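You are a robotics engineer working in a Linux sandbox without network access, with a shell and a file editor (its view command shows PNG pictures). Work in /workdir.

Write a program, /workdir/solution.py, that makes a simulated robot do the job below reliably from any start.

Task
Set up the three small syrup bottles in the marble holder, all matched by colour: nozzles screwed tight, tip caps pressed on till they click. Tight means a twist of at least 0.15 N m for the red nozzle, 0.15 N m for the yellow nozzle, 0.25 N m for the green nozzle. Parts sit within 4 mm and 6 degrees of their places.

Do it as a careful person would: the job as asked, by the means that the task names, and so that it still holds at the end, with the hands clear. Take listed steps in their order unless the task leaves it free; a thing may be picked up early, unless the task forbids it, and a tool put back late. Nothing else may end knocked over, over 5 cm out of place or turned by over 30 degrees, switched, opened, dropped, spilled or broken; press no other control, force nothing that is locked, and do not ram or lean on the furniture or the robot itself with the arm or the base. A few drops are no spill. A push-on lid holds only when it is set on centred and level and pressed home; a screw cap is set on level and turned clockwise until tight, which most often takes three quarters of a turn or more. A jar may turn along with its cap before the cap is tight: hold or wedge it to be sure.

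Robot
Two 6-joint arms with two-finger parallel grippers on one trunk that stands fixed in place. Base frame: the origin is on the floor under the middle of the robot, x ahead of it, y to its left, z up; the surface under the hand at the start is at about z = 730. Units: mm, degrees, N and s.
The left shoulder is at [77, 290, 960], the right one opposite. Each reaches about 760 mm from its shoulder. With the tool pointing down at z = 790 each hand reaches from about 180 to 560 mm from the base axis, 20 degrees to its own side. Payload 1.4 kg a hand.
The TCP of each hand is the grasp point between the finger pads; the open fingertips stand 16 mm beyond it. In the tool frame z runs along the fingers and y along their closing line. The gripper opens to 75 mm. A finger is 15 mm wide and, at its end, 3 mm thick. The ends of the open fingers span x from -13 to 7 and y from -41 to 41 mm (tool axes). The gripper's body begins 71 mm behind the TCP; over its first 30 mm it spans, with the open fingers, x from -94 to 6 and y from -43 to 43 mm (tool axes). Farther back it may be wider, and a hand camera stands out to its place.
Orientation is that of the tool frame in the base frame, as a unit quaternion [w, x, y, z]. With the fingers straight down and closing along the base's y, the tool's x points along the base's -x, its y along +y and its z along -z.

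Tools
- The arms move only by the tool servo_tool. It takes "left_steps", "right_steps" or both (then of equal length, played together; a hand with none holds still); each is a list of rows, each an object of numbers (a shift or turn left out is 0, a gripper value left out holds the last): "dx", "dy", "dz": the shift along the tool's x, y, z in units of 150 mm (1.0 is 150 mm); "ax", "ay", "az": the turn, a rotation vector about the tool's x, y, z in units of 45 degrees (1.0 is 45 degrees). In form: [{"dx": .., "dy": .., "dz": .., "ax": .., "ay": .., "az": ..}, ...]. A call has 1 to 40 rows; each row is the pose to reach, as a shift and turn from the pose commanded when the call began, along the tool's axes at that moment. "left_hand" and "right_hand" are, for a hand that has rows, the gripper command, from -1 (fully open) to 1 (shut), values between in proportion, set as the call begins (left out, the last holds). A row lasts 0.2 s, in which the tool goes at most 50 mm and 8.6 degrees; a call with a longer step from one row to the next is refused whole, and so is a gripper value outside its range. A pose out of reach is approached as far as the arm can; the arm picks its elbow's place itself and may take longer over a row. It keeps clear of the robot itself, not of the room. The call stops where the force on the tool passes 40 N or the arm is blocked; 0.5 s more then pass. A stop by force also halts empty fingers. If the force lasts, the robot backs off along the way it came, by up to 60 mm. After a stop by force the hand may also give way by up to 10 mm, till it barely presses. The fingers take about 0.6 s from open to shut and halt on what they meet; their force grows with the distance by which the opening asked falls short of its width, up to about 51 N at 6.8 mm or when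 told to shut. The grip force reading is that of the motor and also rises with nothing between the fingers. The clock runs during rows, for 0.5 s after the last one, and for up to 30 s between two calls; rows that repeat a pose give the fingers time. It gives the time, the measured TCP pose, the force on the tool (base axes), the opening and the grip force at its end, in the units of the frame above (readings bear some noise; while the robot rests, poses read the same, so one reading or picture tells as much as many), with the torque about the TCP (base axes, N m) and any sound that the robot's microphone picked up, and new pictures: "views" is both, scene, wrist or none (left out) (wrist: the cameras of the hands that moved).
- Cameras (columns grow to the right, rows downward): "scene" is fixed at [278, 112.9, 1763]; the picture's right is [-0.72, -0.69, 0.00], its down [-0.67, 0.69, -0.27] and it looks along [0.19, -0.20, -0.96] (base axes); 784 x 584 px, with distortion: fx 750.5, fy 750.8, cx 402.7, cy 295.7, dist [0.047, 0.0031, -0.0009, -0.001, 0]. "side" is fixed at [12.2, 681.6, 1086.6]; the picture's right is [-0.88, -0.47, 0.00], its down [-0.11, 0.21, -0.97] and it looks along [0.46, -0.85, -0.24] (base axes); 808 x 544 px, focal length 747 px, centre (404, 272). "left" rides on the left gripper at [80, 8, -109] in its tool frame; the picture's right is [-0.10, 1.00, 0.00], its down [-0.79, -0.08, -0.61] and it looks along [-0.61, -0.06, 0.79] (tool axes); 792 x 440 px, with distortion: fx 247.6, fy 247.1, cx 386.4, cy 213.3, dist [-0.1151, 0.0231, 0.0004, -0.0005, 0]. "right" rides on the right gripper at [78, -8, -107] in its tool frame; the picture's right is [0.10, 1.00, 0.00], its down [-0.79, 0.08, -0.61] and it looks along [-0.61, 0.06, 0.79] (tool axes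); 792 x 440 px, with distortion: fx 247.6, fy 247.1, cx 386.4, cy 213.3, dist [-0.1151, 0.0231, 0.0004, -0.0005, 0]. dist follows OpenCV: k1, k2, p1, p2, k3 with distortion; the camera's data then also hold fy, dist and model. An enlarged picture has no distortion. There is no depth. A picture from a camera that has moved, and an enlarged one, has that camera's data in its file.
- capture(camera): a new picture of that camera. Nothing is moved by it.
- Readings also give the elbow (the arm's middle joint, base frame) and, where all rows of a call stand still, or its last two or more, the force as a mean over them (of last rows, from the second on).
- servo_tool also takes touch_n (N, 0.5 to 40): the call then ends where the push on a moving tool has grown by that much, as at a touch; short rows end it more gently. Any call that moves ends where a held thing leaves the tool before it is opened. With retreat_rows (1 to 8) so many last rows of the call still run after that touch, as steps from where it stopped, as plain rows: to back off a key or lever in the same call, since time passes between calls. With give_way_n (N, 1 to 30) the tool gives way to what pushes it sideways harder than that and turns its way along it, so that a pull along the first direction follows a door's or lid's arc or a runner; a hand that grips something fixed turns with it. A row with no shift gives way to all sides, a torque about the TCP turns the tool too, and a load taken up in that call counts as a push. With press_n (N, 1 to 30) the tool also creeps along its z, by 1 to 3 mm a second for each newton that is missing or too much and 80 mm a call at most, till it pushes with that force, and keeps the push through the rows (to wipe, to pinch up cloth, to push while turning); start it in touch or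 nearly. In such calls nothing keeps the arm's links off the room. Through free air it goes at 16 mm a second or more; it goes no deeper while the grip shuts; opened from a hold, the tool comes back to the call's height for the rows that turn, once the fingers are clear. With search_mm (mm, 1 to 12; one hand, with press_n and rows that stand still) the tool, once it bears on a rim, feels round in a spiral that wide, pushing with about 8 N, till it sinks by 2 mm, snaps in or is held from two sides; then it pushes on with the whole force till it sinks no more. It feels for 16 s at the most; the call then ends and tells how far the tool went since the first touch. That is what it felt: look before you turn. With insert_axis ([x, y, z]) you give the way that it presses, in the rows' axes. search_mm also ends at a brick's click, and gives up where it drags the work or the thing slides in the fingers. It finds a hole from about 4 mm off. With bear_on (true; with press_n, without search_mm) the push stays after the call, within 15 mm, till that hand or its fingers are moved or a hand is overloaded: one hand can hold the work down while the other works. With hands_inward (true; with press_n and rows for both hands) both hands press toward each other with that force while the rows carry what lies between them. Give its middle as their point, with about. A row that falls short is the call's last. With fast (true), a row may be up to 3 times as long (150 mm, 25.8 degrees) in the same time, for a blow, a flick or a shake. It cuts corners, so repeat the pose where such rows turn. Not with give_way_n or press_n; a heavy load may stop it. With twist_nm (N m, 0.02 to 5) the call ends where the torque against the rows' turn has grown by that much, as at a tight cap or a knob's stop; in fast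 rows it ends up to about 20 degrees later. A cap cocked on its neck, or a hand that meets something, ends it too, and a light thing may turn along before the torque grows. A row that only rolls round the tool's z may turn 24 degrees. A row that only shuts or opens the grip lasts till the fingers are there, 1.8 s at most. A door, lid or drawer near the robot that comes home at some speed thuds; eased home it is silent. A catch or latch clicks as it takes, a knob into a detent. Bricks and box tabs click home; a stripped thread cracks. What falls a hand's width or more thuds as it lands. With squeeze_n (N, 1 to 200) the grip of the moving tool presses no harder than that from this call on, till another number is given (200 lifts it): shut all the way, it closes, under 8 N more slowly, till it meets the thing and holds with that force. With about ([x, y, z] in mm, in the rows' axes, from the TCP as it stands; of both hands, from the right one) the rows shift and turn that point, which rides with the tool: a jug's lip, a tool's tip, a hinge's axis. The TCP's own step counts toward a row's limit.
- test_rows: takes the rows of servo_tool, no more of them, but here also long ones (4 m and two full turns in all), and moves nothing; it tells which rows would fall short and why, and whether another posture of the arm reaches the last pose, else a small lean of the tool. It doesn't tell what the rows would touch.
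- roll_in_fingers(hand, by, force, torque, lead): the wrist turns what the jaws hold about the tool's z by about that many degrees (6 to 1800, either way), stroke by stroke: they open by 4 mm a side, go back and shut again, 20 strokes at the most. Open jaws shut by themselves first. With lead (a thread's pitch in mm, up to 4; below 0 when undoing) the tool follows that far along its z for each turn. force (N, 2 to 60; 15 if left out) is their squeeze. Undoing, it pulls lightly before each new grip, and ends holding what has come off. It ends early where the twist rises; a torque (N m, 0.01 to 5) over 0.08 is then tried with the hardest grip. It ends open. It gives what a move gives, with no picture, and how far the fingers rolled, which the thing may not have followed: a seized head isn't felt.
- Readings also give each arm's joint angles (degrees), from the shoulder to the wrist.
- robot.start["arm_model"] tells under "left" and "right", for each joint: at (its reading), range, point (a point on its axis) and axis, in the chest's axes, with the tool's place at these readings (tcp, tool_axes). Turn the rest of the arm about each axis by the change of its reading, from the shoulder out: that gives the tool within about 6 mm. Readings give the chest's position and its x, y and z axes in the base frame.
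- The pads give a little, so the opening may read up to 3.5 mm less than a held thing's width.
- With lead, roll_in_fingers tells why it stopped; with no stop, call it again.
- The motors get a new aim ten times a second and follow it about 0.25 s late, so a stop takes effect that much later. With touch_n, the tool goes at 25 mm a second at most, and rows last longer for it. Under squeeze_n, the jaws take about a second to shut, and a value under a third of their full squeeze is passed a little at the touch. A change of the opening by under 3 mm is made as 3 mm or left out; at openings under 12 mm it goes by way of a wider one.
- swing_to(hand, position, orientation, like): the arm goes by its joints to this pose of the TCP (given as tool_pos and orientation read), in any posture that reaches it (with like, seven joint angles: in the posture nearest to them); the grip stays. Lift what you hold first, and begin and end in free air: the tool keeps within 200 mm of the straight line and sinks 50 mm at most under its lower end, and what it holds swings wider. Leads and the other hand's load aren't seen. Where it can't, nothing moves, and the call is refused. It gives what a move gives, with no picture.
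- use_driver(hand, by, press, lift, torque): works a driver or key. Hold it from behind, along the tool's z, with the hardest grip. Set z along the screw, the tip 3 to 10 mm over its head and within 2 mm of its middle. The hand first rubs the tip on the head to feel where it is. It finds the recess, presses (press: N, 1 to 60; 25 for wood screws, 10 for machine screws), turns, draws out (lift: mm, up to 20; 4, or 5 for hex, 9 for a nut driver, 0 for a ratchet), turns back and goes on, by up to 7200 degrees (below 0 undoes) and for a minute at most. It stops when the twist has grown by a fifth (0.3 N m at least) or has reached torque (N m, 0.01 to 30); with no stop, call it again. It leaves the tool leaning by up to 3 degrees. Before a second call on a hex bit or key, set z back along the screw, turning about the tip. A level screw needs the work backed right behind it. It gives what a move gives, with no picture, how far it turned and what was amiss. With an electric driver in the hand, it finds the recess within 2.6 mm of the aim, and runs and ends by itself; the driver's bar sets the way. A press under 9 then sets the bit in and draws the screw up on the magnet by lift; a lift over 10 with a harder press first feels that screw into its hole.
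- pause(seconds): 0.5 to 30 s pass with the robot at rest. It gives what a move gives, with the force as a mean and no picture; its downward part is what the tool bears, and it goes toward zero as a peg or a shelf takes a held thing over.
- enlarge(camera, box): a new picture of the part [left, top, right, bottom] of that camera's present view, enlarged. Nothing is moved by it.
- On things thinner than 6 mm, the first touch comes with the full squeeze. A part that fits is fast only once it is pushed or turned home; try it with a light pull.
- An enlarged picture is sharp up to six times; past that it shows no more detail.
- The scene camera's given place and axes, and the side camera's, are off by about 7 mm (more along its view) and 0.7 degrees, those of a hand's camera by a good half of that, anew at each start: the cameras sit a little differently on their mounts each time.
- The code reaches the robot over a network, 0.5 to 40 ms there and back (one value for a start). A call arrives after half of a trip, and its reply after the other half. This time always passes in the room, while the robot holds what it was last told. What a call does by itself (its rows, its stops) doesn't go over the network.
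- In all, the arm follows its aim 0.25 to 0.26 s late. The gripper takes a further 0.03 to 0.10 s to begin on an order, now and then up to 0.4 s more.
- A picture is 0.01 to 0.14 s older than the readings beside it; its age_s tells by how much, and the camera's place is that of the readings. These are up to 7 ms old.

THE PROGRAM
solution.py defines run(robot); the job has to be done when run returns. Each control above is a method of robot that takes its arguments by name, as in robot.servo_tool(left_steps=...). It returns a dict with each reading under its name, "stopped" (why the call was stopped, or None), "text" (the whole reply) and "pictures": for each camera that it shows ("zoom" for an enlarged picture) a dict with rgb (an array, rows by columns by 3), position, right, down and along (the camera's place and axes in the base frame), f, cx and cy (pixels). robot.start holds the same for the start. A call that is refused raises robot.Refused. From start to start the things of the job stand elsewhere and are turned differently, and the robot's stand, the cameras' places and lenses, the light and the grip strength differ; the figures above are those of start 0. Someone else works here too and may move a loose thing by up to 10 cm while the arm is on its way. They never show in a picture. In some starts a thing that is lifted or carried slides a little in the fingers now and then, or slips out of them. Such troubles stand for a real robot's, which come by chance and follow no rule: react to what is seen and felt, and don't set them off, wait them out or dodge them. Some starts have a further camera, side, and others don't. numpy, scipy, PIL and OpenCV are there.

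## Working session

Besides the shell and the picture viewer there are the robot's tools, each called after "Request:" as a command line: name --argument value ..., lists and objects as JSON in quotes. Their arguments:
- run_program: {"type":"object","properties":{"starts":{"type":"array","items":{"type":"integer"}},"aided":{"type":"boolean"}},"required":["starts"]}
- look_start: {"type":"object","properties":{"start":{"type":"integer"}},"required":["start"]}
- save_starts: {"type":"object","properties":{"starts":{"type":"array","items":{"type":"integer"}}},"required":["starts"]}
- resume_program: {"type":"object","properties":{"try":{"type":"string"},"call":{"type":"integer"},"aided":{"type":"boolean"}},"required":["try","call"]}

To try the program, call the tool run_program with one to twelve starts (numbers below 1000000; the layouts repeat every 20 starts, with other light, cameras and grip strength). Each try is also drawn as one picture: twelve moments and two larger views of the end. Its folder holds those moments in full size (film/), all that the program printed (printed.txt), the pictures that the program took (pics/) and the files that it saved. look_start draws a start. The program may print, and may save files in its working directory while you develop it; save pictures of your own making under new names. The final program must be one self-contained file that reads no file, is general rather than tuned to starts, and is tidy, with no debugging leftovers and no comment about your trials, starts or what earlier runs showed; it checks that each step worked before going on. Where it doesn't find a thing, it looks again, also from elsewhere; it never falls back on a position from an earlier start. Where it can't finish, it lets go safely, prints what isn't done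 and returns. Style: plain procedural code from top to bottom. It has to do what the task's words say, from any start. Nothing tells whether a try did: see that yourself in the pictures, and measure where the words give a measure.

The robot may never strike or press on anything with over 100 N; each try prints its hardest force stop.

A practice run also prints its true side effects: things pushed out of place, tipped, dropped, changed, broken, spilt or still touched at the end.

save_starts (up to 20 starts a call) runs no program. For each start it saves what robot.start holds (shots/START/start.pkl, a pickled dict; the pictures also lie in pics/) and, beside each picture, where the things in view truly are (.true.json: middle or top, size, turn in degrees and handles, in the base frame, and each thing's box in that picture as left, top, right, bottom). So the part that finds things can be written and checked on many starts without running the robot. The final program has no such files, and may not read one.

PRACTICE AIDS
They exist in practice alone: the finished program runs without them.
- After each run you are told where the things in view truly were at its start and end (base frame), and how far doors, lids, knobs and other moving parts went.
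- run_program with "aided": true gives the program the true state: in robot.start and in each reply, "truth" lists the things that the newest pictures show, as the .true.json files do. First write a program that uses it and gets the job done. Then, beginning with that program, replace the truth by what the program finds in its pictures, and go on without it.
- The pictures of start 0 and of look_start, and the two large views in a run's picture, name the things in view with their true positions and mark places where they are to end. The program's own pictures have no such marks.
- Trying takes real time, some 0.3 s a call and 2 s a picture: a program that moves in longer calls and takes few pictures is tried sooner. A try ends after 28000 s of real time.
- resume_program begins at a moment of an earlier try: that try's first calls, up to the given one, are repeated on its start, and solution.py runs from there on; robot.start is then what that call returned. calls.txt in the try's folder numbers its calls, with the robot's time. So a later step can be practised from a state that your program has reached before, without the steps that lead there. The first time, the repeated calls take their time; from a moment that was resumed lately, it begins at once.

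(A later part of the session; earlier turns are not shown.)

```bash
cd /workdir; mkdir -p dev; cat > dev/summ.py <<'E'
import pickle, json, numpy as np, cv2
ims=[]
for s in range(20):
    st=pickle.load(open(f'shots/{s}/start.pkl','rb'))
    T={}
    for c in st['pictures']:
        for t in json.load(open(f'shots/{s}/pics/000_{c}.true.json'))['things']: T[t['name']]=t
    print('== start',s, list(st['pictures']), st['left_tool_pos'], st['right_tool_pos'], 'scene',st['pictures']['scene']['position'], st['pictures']['scene']['f'], st['pictures']['scene']['rgb'].shape, st['pictures']['left']['f'], st['pictures']['left']['rgb'].shape)
    for n,t in T.items():
        if 'syrup' in n or 'nozzle' in n or 'tip cap' in n:
            print('   %-30s'%n,t['centre'],t['size'],t['yaw'],t['tilt'])
    print('   others:',[(n,t['centre'][:2]) for n,t in T.items() if not ('syrup' in n or 'nozzle' in n or 'tip cap' in n)])
    im=cv2.resize(st['pictures']['scene']['rgb'][:,:,::-1],(784,584)).copy()
    cv2.putText(im,str(s),(10,40),0,1.3,(255,255,0),2)
    ims.append(im)
for k in range(5):
    cv2.imwrite(f'dev/scenes{k}.png',np.vstack([np.hstack(ims[4*k:4*k+2]),np.hstack(ims[4*k+2:4*k+4])]))
E
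python3 dev/summ.py
```

```text
== start 0 ['scene', 'right', 'left', 'side'] [305.7, 131.8, 957.4] [256.4, -471.8, 956.4] scene [ 278.   112.9 1763. ] 750.5 (584, 784, 3) 247.6 (440, 792, 3)
   syrup holder                   [516.0, 60.0, 748.0] [230.0, 76.0, 36.0] 32.0 0
   small hibiscus syrup bottle    [348.0, 172.0, 790.0] [47.0, 47.0, 120.0] -35.0 0
   small tea syrup bottle         [416.0, 265.0, 790.0] [47.0, 47.0, 120.0] -103.0 0
   small mint syrup bottle        [537.0, 222.0, 790.0] [47.0, 47.0, 120.0] -72.0 0
   red nozzle                     [576.0, -260.0, 749.0] [39.0, 39.0, 39.0] -46.0 0
   red tip cap                    [484.0, -183.0, 737.0] [14.0, 14.0, 20.0] -21.0 90
   yellow nozzle                  [331.0, -96.0, 749.0] [39.0, 39.0, 39.0] -42.0 0
   yellow tip cap                 [565.0, -159.0, 737.0] [14.0, 14.0, 20.0] -176.0 90
   green nozzle                   [398.0, -132.0, 749.0] [39.0, 39.0, 39.0] 95.0 0
   green tip cap                  [457.0, -78.0, 737.0] [14.0, 14.0, 20.0] 5.0 90
   others: [('infuser basket', [324.0, -485.0]), ('little teapot', [367.0, -580.0]), ('little cup', [377.0, -405.0]), ('little teapot lid', [427.0, -485.0]), ('timer pillar', [384.0, 385.0]), ('thumb nut', [312.0, 395.0])]
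== start 1 ['scene', 'right', 'left', 'side'] [270.6, 40.5, 957.2] [337.1, -204.6, 955.7] scene [ 399.3  152.3 1706.5] 618.1 (584, 784, 3) 247.6 (440, 792, 3)
   syrup holder                   [553.0, -55.0, 748.0] [230.0, 76.0, 36.0] -88.0 0
   small hibiscus syrup bottle    [402.0, 140.0, 790.0] [47.0, 47.0, 120.0] 61.0 0
   small tea syrup bottle         [370.0, 238.0, 790.0] [47.0, 47.0, 120.0] -120.0 0
   small mint syrup bottle        [514.0, 170.0, 790.0] [47.0, 47.0, 120.0] 103.0 0
   red nozzle                     [459.0, -244.0, 749.0] [39.0, 39.0, 39.0] 132.0 0
   red tip cap                    [441.0, -317.0, 737.0] [14.0, 14.0, 20.0] -92.0 90
   yellow nozzle                  [315.0, -224.0, 749.0] [39.0, 39.0, 39.0] 0.0 0
   yellow tip cap                 [400.0, -235.0, 737.0] [14.0, 14.0, 20.0] 127.0 90
   green nozzle                   [448.0, -132.0, 749.0] [39.0, 39.0, 39.0] -97.0 0
   green tip cap                  [462.0, -190.0, 740.0] [14.0, 14.0, 20.0] -97.0 0
   others: [('little cup', [377.0, -455.0]), ('timer pillar', [384.0, 335.0]), ('thumb nut', [312.0, 345.0]), ('infuser basket', [324.0, -535.0]), ('little teapot lid', [427.0, -535.0]), ('peg board', [384.0, 370.0])]
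== start 2 ['scene', 'right', 'left', 'side'] [281.7, 436.2, 992.0] [332.7, -212.4, 957.1] scene [ 243.6  313.4 1749.7] 651.9 (584, 784, 3) 247.6 (440, 792, 3)
   syrup holder                   [565.0, 0.0, 748.0] [230.0, 76.0, 36.0] 95.0 0
   small hibiscus syrup bottle    [426.0, 118.0, 790.0] [47.0, 47.0, 120.0] 60.0 0
   small tea syrup bottle         [526.0, 290.0, 790.0] [47.0, 47.0, 120.0] -151.0 0
   small mint syrup bottle        [592.0, 169.0, 790.0] [47.0, 47.0, 120.0] 98.0 0
   red nozzle                     [423.0, -166.0, 749.0] [39.0, 39.0, 39.0] 61.0 0
   red tip cap                    [312.0, -287.0, 737.0] [14.0, 14.0, 20.0] 177.0 90
   yellow nozzle                  [378.0, -274.0, 749.0] [39.0, 39.0, 39.0] -163.0 0
   yellow tip cap                 [636.0, -243.0, 737.0] [14.0, 14.0, 20.0] -83.0 90
   green nozzle                   [458.0, -235.0, 749.0] [39.0, 39.0, 39.0] -47.0 0
   green tip cap                  [587.0, -197.0, 737.0] [14.0, 14.0, 20.0] -28.0 90
   others: [('timer pillar', [384.0, 335.0]), ('thumb nut', [312.0, 345.0]), ('peg board', [384.0, 370.0]), ('little cup', [377.0, -455.0])]
== start 3 ['scene', 'right', 'left', 'side'] [252.7, 477.2, 1010.8] [345.5, -509.5, 951.8] scene [ 239.1 -179.8 1869.3] 699.8 (584, 784, 3) 247.6 (440, 792, 3)
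   syrup holder                   [601.0, 67.0, 748.0] [230.0, 76.0, 36.0] 91.0 0
   small hibiscus syrup bottle    [442.0, 158.0, 790.0] [47.0, 47.0, 120.0] 87.0 0
   small tea syrup bottle         [488.0, 271.0, 790.0] [47.0, 47.0, 120.0] -112.0 0
   small mint syrup bottle        [513.0, 167.0, 790.0] [47.0, 47.0, 120.0] -4.0 0
   red nozzle                     [501.0, -168.0, 749.0] [39.0, 39.0, 39.0] 46.0 0
   red tip cap                    [392.0, -172.0, 737.0] [14.0, 14.0, 20.0] -161.0 90
   yellow nozzle                  [493.0, 25.0, 749.0] [39.0, 39.0, 39.0] -167.0 0
   yellow tip cap                 [533.0, -81.0, 737.0] [14.0, 14.0, 20.0] 39.0 90
   green nozzle                   [474.0, -60.0, 749.0] [39.0, 39.0, 39.0] -15.0 0
   green tip cap                  [732.0, -109.0, 737.0] [14.0, 14.0, 20.0] -2.0 90
   others: [('little teapot', [417.0, -530.0]), ('infuser basket', [374.0, -435.0]), ('little teapot lid', [477.0, -435.0]), ('little cup', [427.0, -355.0]), ('timer pillar', [434.0, 435.0])]
== start 4 ['scene', 'right', 'left', 'side'] [340.2, 200.5, 956.9] [313.7, -112.6, 983.1] scene [ 3.5260e+02 -1.0000e-01  1.7309e+03] 708.3 (584, 784, 3) 247.6 (440, 792, 3)
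   syrup holder                   [636.0, 55.0, 748.0] [230.0, 76.0, 36.0] 71.0 0
   small hibiscus syrup bottle    [364.0, 140.0, 790.0] [47.0, 47.0, 120.0] -13.0 0
   small tea syrup bottle         [528.0, 357.0, 790.0] [47.0, 47.0, 120.0] -106.0 0
   small mint syrup bottle        [476.0, 225.0, 790.0] [47.0, 47.0, 120.0] -106.0 0
   red nozzle                     [528.0, -186.0, 749.0] [39.0, 39.0, 39.0] 133.0 0
   red tip cap                    [444.0, -62.0, 737.0] [14.0, 14.0, 20.0] -154.0 90
   yellow nozzle                  [518.0, 18.0, 749.0] [39.0, 39.0, 39.0] -101.0 0
   yellow tip cap                 [731.0, -181.0, 737.0] [14.0, 14.0, 20.0] 103.0 90
   green nozzle                   [394.0, 28.0, 749.0] [39.0, 39.0, 39.0] -107.0 0
   green tip cap                  [660.0, -100.0, 737.0] [14.0, 14.0, 20.0] 46.0 90
   others: [('timer pillar', [434.0, 505.0]), ('thumb nut', [362.0, 520.0]), ('little cup', [427.0, -355.0]), ('peg board', [434.0, 470.0])]
== start 5 ['scene', 'right', 'left', 'side'] [256.7, 87.2, 1001.7] [349.1, -184.2, 955.4] scene [ 554.4  206.2 1755.1] 653.1 (584, 784, 3) 247.6 (440, 792, 3)
   syrup holder                   [639.0, -3.0, 748.0] [230.0, 76.0, 36.0] -105.0 0
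   small hibiscus syrup bottle    [444.0, 160.0, 790.0] [47.0, 47.0, 120.0] 31.0 0
   small tea syrup bottle         [434.0, 260.0, 790.0] [47.0, 47.0, 120.0] 36.0 0
   small mint syrup bottle        [574.0, 170.0, 790.0] [47.0, 47.0, 120.0] -24.0 0
   red nozzle                     [501.0, -313.0, 749.0] [39.0, 39.0, 39.0] -119.0 0
   red tip cap                    [431.0, -147.0, 737.0] [14.0, 14.0, 20.0] 128.0 90
   yellow nozzle                  [472.0, -88.0, 749.0] [39.0, 39.0, 39.0] 111.0 0
   yellow tip cap                 [621.0, -212.0, 737.0] [14.0, 14.0, 20.0] -58.0 90
   green nozzle                   [486.0, -229.0, 749.0] [39.0, 39.0, 39.0] 71.0 0
   green tip cap                  [685.0, -188.0, 737.0] [14.0, 14.0, 20.0] -119.0 90
   others: [('little cup', [427.0, -455.0]), ('timer pillar', [434.0, 405.0]), ('thumb nut', [362.0, 345.0]), ('infuser basket', [374.0, -535.0]), ('peg board', [434.0, 370.0])]
== start 6 ['scene', 'right', 'left', 'side'] [259.3, 463.7, 991.4] [317.1, -99.2, 956.8] scene [ 216.6  390.9 1751.4] 672.1 (584, 784, 3) 247.6 (440, 792, 3)
   syrup holder                   [508.0, 10.0, 748.0] [230.0, 76.0, 36.0] -10.0 0
   small hibiscus syrup bottle    [348.0, 212.0, 790.0] [47.0, 47.0, 120.0] 154.0 0
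   small tea syrup bottle         [456.0, 365.0, 790.0] [47.0, 47.0, 120.0] -108.0 0
   small mint syrup bottle        [480.0, 233.0, 790.0] [47.0, 47.0, 120.0] -93.0 0
   red nozzle                     [505.0, -231.0, 749.0] [39.0, 39.0, 39.0] 93.0 0
   red tip cap                    [398.0, -135.0, 737.0] [14.0, 14.0, 20.0] -170.0 90
   yellow nozzle                  [324.0, -137.0, 749.0] [39.0, 39.0, 39.0] -170.0 0
   yellow tip cap                 [461.0, -145.0, 737.0] [14.0, 14.0, 20.0] 2.0 90
   green nozzle                   [316.0, 13.0, 749.0] [39.0, 39.0, 39.0] 151.0 0
   green tip cap                  [591.0, -127.0, 737.0] [14.0, 14.0, 20.0] 169.0 90
   others: [('timer pillar', [384.0, 385.0]), ('thumb nut', [312.0, 395.0]), ('peg board', [384.0, 420.0]), ('timer base', [452.0, 620.0])]
== start 7 ['scene', 'right', 'left', 'side'] [264.7, 457.0, 1017.9] [299.4, -146.0, 1005.4] scene [ 237.8  172.5 1752.4] 716.6 (584, 784, 3) 247.6 (440, 792, 3)
   syrup holder                   [538.0, 36.0, 748.0] [230.0, 76.0, 36.0] -173.0 0
   small hibiscus syrup bottle    [362.0, 148.0, 790.0] [47.0, 47.0, 120.0] 134.0 0
   small tea syrup bottle         [505.0, 343.0, 790.0] [47.0, 47.0, 120.0] 30.0 0
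   small mint syrup bottle        [513.0, 213.0, 790.0] [47.0, 47.0, 120.0] 153.0 0
   red nozzle                     [467.0, -198.0, 749.0] [39.0, 39.0, 39.0] 45.0 0
   red tip cap                    [392.0, -194.0, 737.0] [14.0, 14.0, 20.0] 87.0 90
   yellow nozzle                  [535.0, -177.0, 749.0] [39.0, 39.0, 39.0] 175.0 0
   yellow tip cap                 [607.0, -61.0, 737.0] [14.0, 14.0, 20.0] 69.0 90
   green nozzle                   [472.0, -94.0, 749.0] [39.0, 39.0, 39.0] -75.0 0
   green tip cap                  [681.0, -142.0, 737.0] [14.0, 14.0, 20.0] -16.0 90
   others: [('timer pillar', [434.0, 505.0]), ('thumb nut', [362.0, 520.0]), ('peg board', [434.0, 470.0]), ('little cup', [427.0, -355.0])]
== start 8 ['scene', 'right', 'left', 'side'] [287.3, 424.0, 957.3] [329.5, -218.5, 957.0] scene [ 283.3  355.9 1726.8] 789.2 (584, 784, 3) 247.6 (440, 792, 3)
   syrup holder                   [480.0, -36.0, 748.0] [230.0, 76.0, 36.0] 179.0 0
   small hibiscus syrup bottle    [341.0, 130.0, 790.0] [47.0, 47.0, 120.0] -57.0 0
   small tea syrup bottle         [542.0, 140.0, 790.0] [47.0, 47.0, 120.0] 5.0 0
   small mint syrup bottle        [439.0, 115.0, 790.0] [47.0, 47.0, 120.0] 54.0 0
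   red nozzle                     [317.0, -233.0, 749.0] [39.0, 39.0, 39.0] -137.0 0
   red tip cap                    [402.0, -319.0, 737.0] [14.0, 14.0, 20.0] -21.0 90
   yellow nozzle                  [349.0, -128.0, 749.0] [39.0, 39.0, 39.0] 130.0 0
   yellow tip cap                 [514.0, -322.0, 737.0] [14.0, 14.0, 20.0] 175.0 90
   green nozzle                   [487.0, -200.0, 749.0] [39.0, 39.0, 39.0] -158.0 0
   green tip cap                  [616.0, -105.0, 737.0] [14.0, 14.0, 20.0] -24.0 90
   others: [('timer pillar', [384.0, 285.0]), ('thumb nut', [312.0, 295.0]), ('peg board', [384.0, 320.0]), ('timer base', [452.0, 520.0])]
== start 9 ['scene', 'right', 'left', 'side'] [313.0, 105.6, 956.8] [343.6, -194.0, 956.9] scene [ 318.    99.  1755.6] 634.8 (584, 784, 3) 247.6 (440, 792, 3)
   syrup holder                   [672.0, -14.0, 748.0] [230.0, 76.0, 36.0] -92.0 0
   small hibiscus syrup bottle    [451.0, 123.0, 790.0] [47.0, 47.0, 120.0] -58.0 0
   small tea syrup bottle         [434.0, 268.0, 790.0] [47.0, 47.0, 120.0] 106.0 0
   small mint syrup bottle        [571.0, 59.0, 790.0] [47.0, 47.0, 120.0] -10.0 0
   red nozzle                     [502.0, -210.0, 749.0] [39.0, 39.0, 39.0] -84.0 0
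   red tip cap                    [374.0, -70.0, 737.0] [14.0, 14.0, 20.0] 27.0 90
   yellow nozzle                  [369.0, -16.0, 749.0] [39.0, 39.0, 39.0] 46.0 0
   yellow tip cap                 [574.0, -162.0, 737.0] [14.0, 14.0, 20.0] 145.0 90
   green nozzle                   [483.0, -107.0, 749.0] [39.0, 39.0, 39.0] 104.0 0
   green tip cap                  [576.0, -49.0, 737.0] [14.0, 14.0, 20.0] -46.0 90
   others: [('little cup', [427.0, -405.0]), ('timer pillar', [434.0, 385.0]), ('infuser basket', [374.0, -485.0]), ('thumb nut', [362.0, 395.0]), ('little teapot lid', [477.0, -485.0]), ('peg board', [434.0, 420.0])]
== start 10 ['scene', 'right', 'left', 'side'] [313.6, 114.6, 992.7] [257.1, -470.4, 958.6] scene [ 138.  -332.1 1807.4] 722.0 (584, 784, 3) 247.6 (440, 792, 3)
   syrup holder                   [472.0, 47.0, 748.0] [230.0, 76.0, 36.0] -9.0 0
   small hibiscus syrup bottle    [267.0, 165.0, 790.0] [47.0, 47.0, 120.0] 133.0 0
   small tea syrup bottle         [352.0, 228.0, 790.0] [47.0, 47.0, 120.0] -166.0 0
   small mint syrup bottle        [420.0, 161.0, 790.0] [47.0, 47.0, 120.0] -88.0 0
   red nozzle                     [300.0, -210.0, 749.0] [39.0, 39.0, 39.0] 96.0 0
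   red tip cap                    [358.0, -212.0, 737.0] [14.0, 14.0, 20.0] 104.0 90
   yellow nozzle                  [399.0, -143.0, 749.0] [39.0, 39.0, 39.0] -35.0 0
   yellow tip cap                 [515.0, -161.0, 737.0] [14.0, 14.0, 20.0] -14.0 90
   green nozzle                   [385.0, -54.0, 749.0] [39.0, 39.0, 39.0] 154.0 0
   green tip cap                  [463.0, -83.0, 737.0] [14.0, 14.0, 20.0] 120.0 90
   others: [('little teapot', [317.0, -530.0]), ('infuser basket', [274.0, -435.0]), ('little cup', [327.0, -355.0]), ('little teapot lid', [377.0, -435.0]), ('napkin', [502.0, -504.0]), ('timer pillar', [334.0, 435.0])]
== start 11 ['scene', 'right', 'left', 'side'] [354.8, 166.9, 957.3] [294.2, -159.2, 992.3] scene [ 359.5   97.3 1760.6] 573.5 (584, 784, 3) 247.6 (440, 792, 3)
   syrup holder                   [475.0, 1.0, 748.0] [230.0, 76.0, 36.0] -61.0 0
   small hibiscus syrup bottle    [298.0, 137.0, 790.0] [47.0, 47.0, 120.0] 143.0 0
   small tea syrup bottle         [509.0, 222.0, 790.0] [47.0, 47.0, 120.0] -17.0 0
   small mint syrup bottle        [415.0, 206.0, 790.0] [47.0, 47.0, 120.0] 41.0 0
   red nozzle                     [347.0, -66.0, 749.0] [39.0, 39.0, 39.0] -170.0 0
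   red tip cap                    [341.0, -151.0, 737.0] [14.0, 14.0, 20.0] 125.0 90
   yellow nozzle                  [213.0, -82.0, 749.0] [39.0, 39.0, 39.0] -76.0 0
   yellow tip cap                 [295.0, -230.0, 737.0] [14.0, 14.0, 20.0] -31.0 90
   green nozzle                   [408.0, -175.0, 749.0] [39.0, 39.0, 39.0] 20.0 0
   green tip cap                  [468.0, -189.0, 737.0] [14.0, 14.0, 20.0] 166.0 90
   others: [('timer pillar', [284.0, 455.0]), ('little cup', [277.0, -405.0]), ('peg board', [284.0, 420.0]), ('thumb nut', [212.0, 470.0])]
== start 12 ['scene', 'right', 'left', 'side'] [300.1, 255.7, 957.7] [289.8, -416.4, 953.4] scene [ 602.   -17.8 1831.9] 668.4 (584, 784, 3) 247.6 (440, 792, 3)
   syrup holder                   [550.0, 157.0, 748.0] [230.0, 76.0, 36.0] -1.0 0
   small hibiscus syrup bottle    [389.0, 276.0, 790.0] [47.0, 47.0, 120.0] 114.0 0
   small tea syrup bottle         [521.0, 423.0, 790.0] [47.0, 47.0, 120.0] -107.0 0
   small mint syrup bottle        [609.0, 315.0, 790.0] [47.0, 47.0, 120.0] 168.0 0
   red nozzle                     [486.0, -100.0, 749.0] [39.0, 39.0, 39.0] -174.0 0
   red tip cap                    [391.0, -36.0, 737.0] [14.0, 14.0, 20.0] -36.0 90
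   yellow nozzle                  [470.0, 44.0, 749.0] [39.0, 39.0, 39.0] -45.0 0
   yellow tip cap                 [625.0, -74.0, 737.0] [14.0, 14.0, 20.0] -167.0 90
   green nozzle                   [545.0, -12.0, 749.0] [39.0, 39.0, 39.0] -174.0 0
   green tip cap                  [548.0, -87.0, 740.0] [14.0, 14.0, 20.0] -80.0 0
   others: [('infuser basket', [324.0, -435.0]), ('little cup', [377.0, -355.0]), ('little teapot', [367.0, -530.0]), ('little teapot lid', [427.0, -435.0]), ('timer pillar', [384.0, 435.0]), ('thumb nut', [312.0, 445.0])]
== start 13 ['scene', 'right', 'left', 'side'] [267.4, 59.0, 956.8] [341.4, -196.3, 955.6] scene [ 674.6   23.4 1786.5] 611.7 (584, 784, 3) 247.6 (440, 792, 3)
   syrup holder                   [629.0, -62.0, 748.0] [230.0, 76.0, 36.0] -88.0 0
   small hibiscus syrup bottle    [383.0, 143.0, 790.0] [47.0, 47.0, 120.0] 46.0 0
   small tea syrup bottle         [510.0, 235.0, 790.0] [47.0, 47.0, 120.0] -171.0 0
   small mint syrup bottle        [489.0, -1.0, 790.0] [47.0, 47.0, 120.0] -61.0 0
   red nozzle                     [363.0, -341.0, 749.0] [39.0, 39.0, 39.0] -146.0 0
   red tip cap                    [361.0, -181.0, 737.0] [14.0, 14.0, 20.0] -87.0 90
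   yellow nozzle                  [486.0, -274.0, 749.0] [39.0, 39.0, 39.0] -82.0 0
   yellow tip cap                 [460.0, -146.0, 737.0] [14.0, 14.0, 20.0] 158.0 90
   green nozzle                   [523.0, -77.0, 749.0] [39.0, 39.0, 39.0] 147.0 0
   green tip cap                  [646.0, -217.0, 737.0] [14.0, 14.0, 20.0] 104.0 90
   others: [('little cup', [427.0, -455.0]), ('timer pillar', [434.0, 405.0]), ('thumb nut', [362.0, 345.0]), ('infuser basket', [374.0, -535.0]), ('peg board', [434.0, 370.0])]
== start 14 ['scene', 'right', 'left', 'side'] [333.8, 212.6, 955.4] [291.6, -412.3, 980.4] scene [ 197.   131.9 1793.1] 594.5 (584, 784, 3) 247.6 (440, 792, 3)
   syrup holder                   [503.0, 109.0, 748.0] [230.0, 76.0, 36.0] -83.0 0
   small hibiscus syrup bottle    [295.0, 203.0, 790.0] [47.0, 47.0, 120.0] -6.0 0
   small tea syrup bottle         [458.0, 424.0, 790.0] [47.0, 47.0, 120.0] 45.0 0
   small mint syrup bottle        [281.0, 126.0, 790.0] [47.0, 47.0, 120.0] -122.0 0
   red nozzle                     [427.0, -65.0, 749.0] [39.0, 39.0, 39.0] -110.0 0
   red tip cap                    [212.0, -45.0, 737.0] [14.0, 14.0, 20.0] -38.0 90
   yellow nozzle                  [378.0, 48.0, 749.0] [39.0, 39.0, 39.0] 1.0 0
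   yellow tip cap                 [408.0, -143.0, 737.0] [14.0, 14.0, 20.0] -74.0 90
   green nozzle                   [330.0, -17.0, 749.0] [39.0, 39.0, 39.0] -38.0 0
   green tip cap                  [494.0, -62.0, 737.0] [14.0, 14.0, 20.0] -15.0 90
   others: [('little teapot', [267.0, -480.0]), ('infuser basket', [224.0, -385.0]), ('little teapot lid', [327.0, -385.0]), ('little cup', [277.0, -305.0]), ('napkin', [453.0, -454.0]), ('timer pillar', [284.0, 485.0])]
== start 15 ['scene', 'right', 'left', 'side'] [355.8, 169.8, 956.8] [312.4, -113.8, 956.5] scene [  97.9  209.  1742.9] 693.8 (584, 784, 3) 247.6 (440, 792, 3)
   syrup holder                   [545.0, 74.0, 748.0] [230.0, 76.0, 36.0] -20.0 0
   small hibiscus syrup bottle    [367.0, 155.0, 790.0] [47.0, 47.0, 120.0] -35.0 0
   small tea syrup bottle         [557.0, 370.0, 790.0] [47.0, 47.0, 120.0] -121.0 0
   small mint syrup bottle        [459.0, 267.0, 790.0] [47.0, 47.0, 120.0] -92.0 0
   red nozzle                     [372.0, -193.0, 749.0] [39.0, 39.0, 39.0] 45.0 0
   red tip cap                    [387.0, -55.0, 737.0] [14.0, 14.0, 20.0] -13.0 90
   yellow nozzle                  [318.0, 59.0, 749.0] [39.0, 39.0, 39.0] -60.0 0
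   yellow tip cap                 [451.0, -135.0, 737.0] [14.0, 14.0, 20.0] -62.0 90
   green nozzle                   [449.0, -56.0, 749.0] [39.0, 39.0, 39.0] 171.0 0
   green tip cap                  [637.0, -43.0, 737.0] [14.0, 14.0, 20.0] -56.0 90
   others: [('timer pillar', [384.0, 505.0]), ('little cup', [377.0, -355.0]), ('thumb nut', [312.0, 445.0]), ('peg board', [384.0, 470.0]), ('infuser basket', [324.0, -435.0])]
== start 16 ['scene', 'right', 'left', 'side'] [355.1, 170.2, 956.5] [276.6, -442.2, 955.5] scene [  52.1 -132.2 1748.7] 663.3 (584, 784, 3) 247.6 (440, 792, 3)
   syrup holder                   [502.0, 68.0, 748.0] [230.0, 76.0, 36.0] -16.0 0
   small hibiscus syrup bottle    [347.0, 215.0, 790.0] [47.0, 47.0, 120.0] 120.0 0
   small tea syrup bottle         [490.0, 397.0, 790.0] [47.0, 47.0, 120.0] 145.0 0
   small mint syrup bottle        [444.0, 288.0, 790.0] [47.0, 47.0, 120.0] 14.0 0
   red nozzle                     [498.0, -218.0, 749.0] [39.0, 39.0, 39.0] -41.0 0
   red tip cap                    [431.0, -197.0, 737.0] [14.0, 14.0, 20.0] 80.0 90
   yellow nozzle                  [320.0, 19.0, 749.0] [39.0, 39.0, 39.0] -102.0 0
   yellow tip cap                 [570.0, -125.0, 737.0] [14.0, 14.0, 20.0] 112.0 90
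   green nozzle                   [448.0, -54.0, 749.0] [39.0, 39.0, 39.0] -178.0 0
   green tip cap                  [502.0, -59.0, 737.0] [14.0, 14.0, 20.0] -149.0 90
   others: [('infuser basket', [324.0, -485.0]), ('little cup', [377.0, -405.0]), ('little teapot', [367.0, -580.0]), ('little teapot lid', [427.0, -485.0]), ('timer pillar', [384.0, 385.0]), ('thumb nut', [312.0, 395.0])]
== start 17 ['scene', 'right', 'left', 'side'] [366.8, 236.0, 956.9] [277.8, -441.4, 994.4] scene [ 271.6  253.4 1792.5] 662.6 (584, 784, 3) 247.6 (440, 792, 3)
   syrup holder                   [494.0, 108.0, 748.0] [230.0, 76.0, 36.0] -22.0 0
   small hibiscus syrup bottle    [306.0, 333.0, 790.0] [47.0, 47.0, 120.0] 155.0 0
   small tea syrup bottle         [517.0, 418.0, 790.0] [47.0, 47.0, 120.0] -48.0 0
   small mint syrup bottle        [531.0, 325.0, 790.0] [47.0, 47.0, 120.0] -99.0 0
   red nozzle                     [478.0, -162.0, 749.0] [39.0, 39.0, 39.0] 33.0 0
   red tip cap                    [351.0, -185.0, 737.0] [14.0, 14.0, 20.0] 3.0 90
   yellow nozzle                  [395.0, -94.0, 749.0] [39.0, 39.0, 39.0] 104.0 0
   yellow tip cap                 [674.0, -67.0, 737.0] [14.0, 14.0, 20.0] -63.0 90
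   green nozzle                   [606.0, -74.0, 749.0] [39.0, 39.0, 39.0] -19.0 0
   green tip cap                  [519.0, -4.0, 737.0] [14.0, 14.0, 20.0] -111.0 90
   others: [('infuser basket', [324.0, -435.0]), ('timer pillar', [384.0, 435.0]), ('little teapot', [367.0, -530.0]), ('little cup', [377.0, -355.0]), ('little teapot lid', [427.0, -435.0]), ('thumb nut', [312.0, 445.0])]
== start 18 ['scene', 'right', 'left', 'side'] [328.4, 219.3, 956.7] [314.9, -111.5, 983.2] scene [ 282.2  160.6 1751.4] 733.3 (584, 784, 3) 247.6 (440, 792, 3)
   syrup holder                   [611.0, 182.0, 748.0] [230.0, 76.0, 36.0] 91.0 0
   small hibiscus syrup bottle    [367.0, 183.0, 790.0] [47.0, 47.0, 120.0] 17.0 0
   small tea syrup bottle         [357.0, 304.0, 790.0] [47.0, 47.0, 120.0] 97.0 0
   small mint syrup bottle        [490.0, 108.0, 790.0] [47.0, 47.0, 120.0] -178.0 0
   red nozzle                     [500.0, -52.0, 749.0] [39.0, 39.0, 39.0] -106.0 0
   red tip cap                    [397.0, -135.0, 737.0] [14.0, 14.0, 20.0] -14.0 90
   yellow nozzle                  [401.0, 1.0, 749.0] [39.0, 39.0, 39.0] -143.0 0
   yellow tip cap                 [610.0, -30.0, 737.0] [14.0, 14.0, 20.0] -34.0 90
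   green nozzle                   [502.0, -138.0, 749.0] [39.0, 39.0, 39.0] 86.0 0
   green tip cap                  [596.0, 26.0, 737.0] [14.0, 14.0, 20.0] -134.0 90
   others: [('little cup', [377.0, -305.0]), ('timer pillar', [384.0, 555.0]), ('thumb nut', [312.0, 495.0]), ('infuser basket', [324.0, -385.0]), ('peg board', [384.0, 520.0])]
== start 19 ['scene', 'right', 'left', 'side'] [331.0, 217.0, 981.3] [316.7, -105.7, 956.8] scene [ 767.8  -69.  1725.1] 586.0 (584, 784, 3) 247.6 (440, 792, 3)
   syrup holder                   [565.0, 68.0, 748.0] [230.0, 76.0, 36.0] -163.0 0
   small hibiscus syrup bottle    [339.0, 148.0, 790.0] [47.0, 47.0, 120.0] -112.0 0
   small tea syrup bottle         [548.0, 363.0, 790.0] [47.0, 47.0, 120.0] 12.0 0
   small mint syrup bottle        [471.0, 196.0, 790.0] [47.0, 47.0, 120.0] -45.0 0
   red nozzle                     [480.0, -212.0, 749.0] [39.0, 39.0, 39.0] -102.0 0
   red tip cap                    [409.0, -211.0, 737.0] [14.0, 14.0, 20.0] 57.0 90
   yellow nozzle                  [371.0, -13.0, 749.0] [39.0, 39.0, 39.0] -100.0 0
   yellow tip cap                 [571.0, -131.0, 737.0] [14.0, 14.0, 20.0] 14.0 90
   green nozzle                   [429.0, -45.0, 749.0] [39.0, 39.0, 39.0] 92.0 0
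   green tip cap                  [482.0, -47.0, 737.0] [14.0, 14.0, 20.0] 162.0 90
   others: [('timer pillar', [434.0, 505.0]), ('thumb nut', [362.0, 520.0]), ('little cup', [427.0, -355.0]), ('peg board', [434.0, 470.0])]
```

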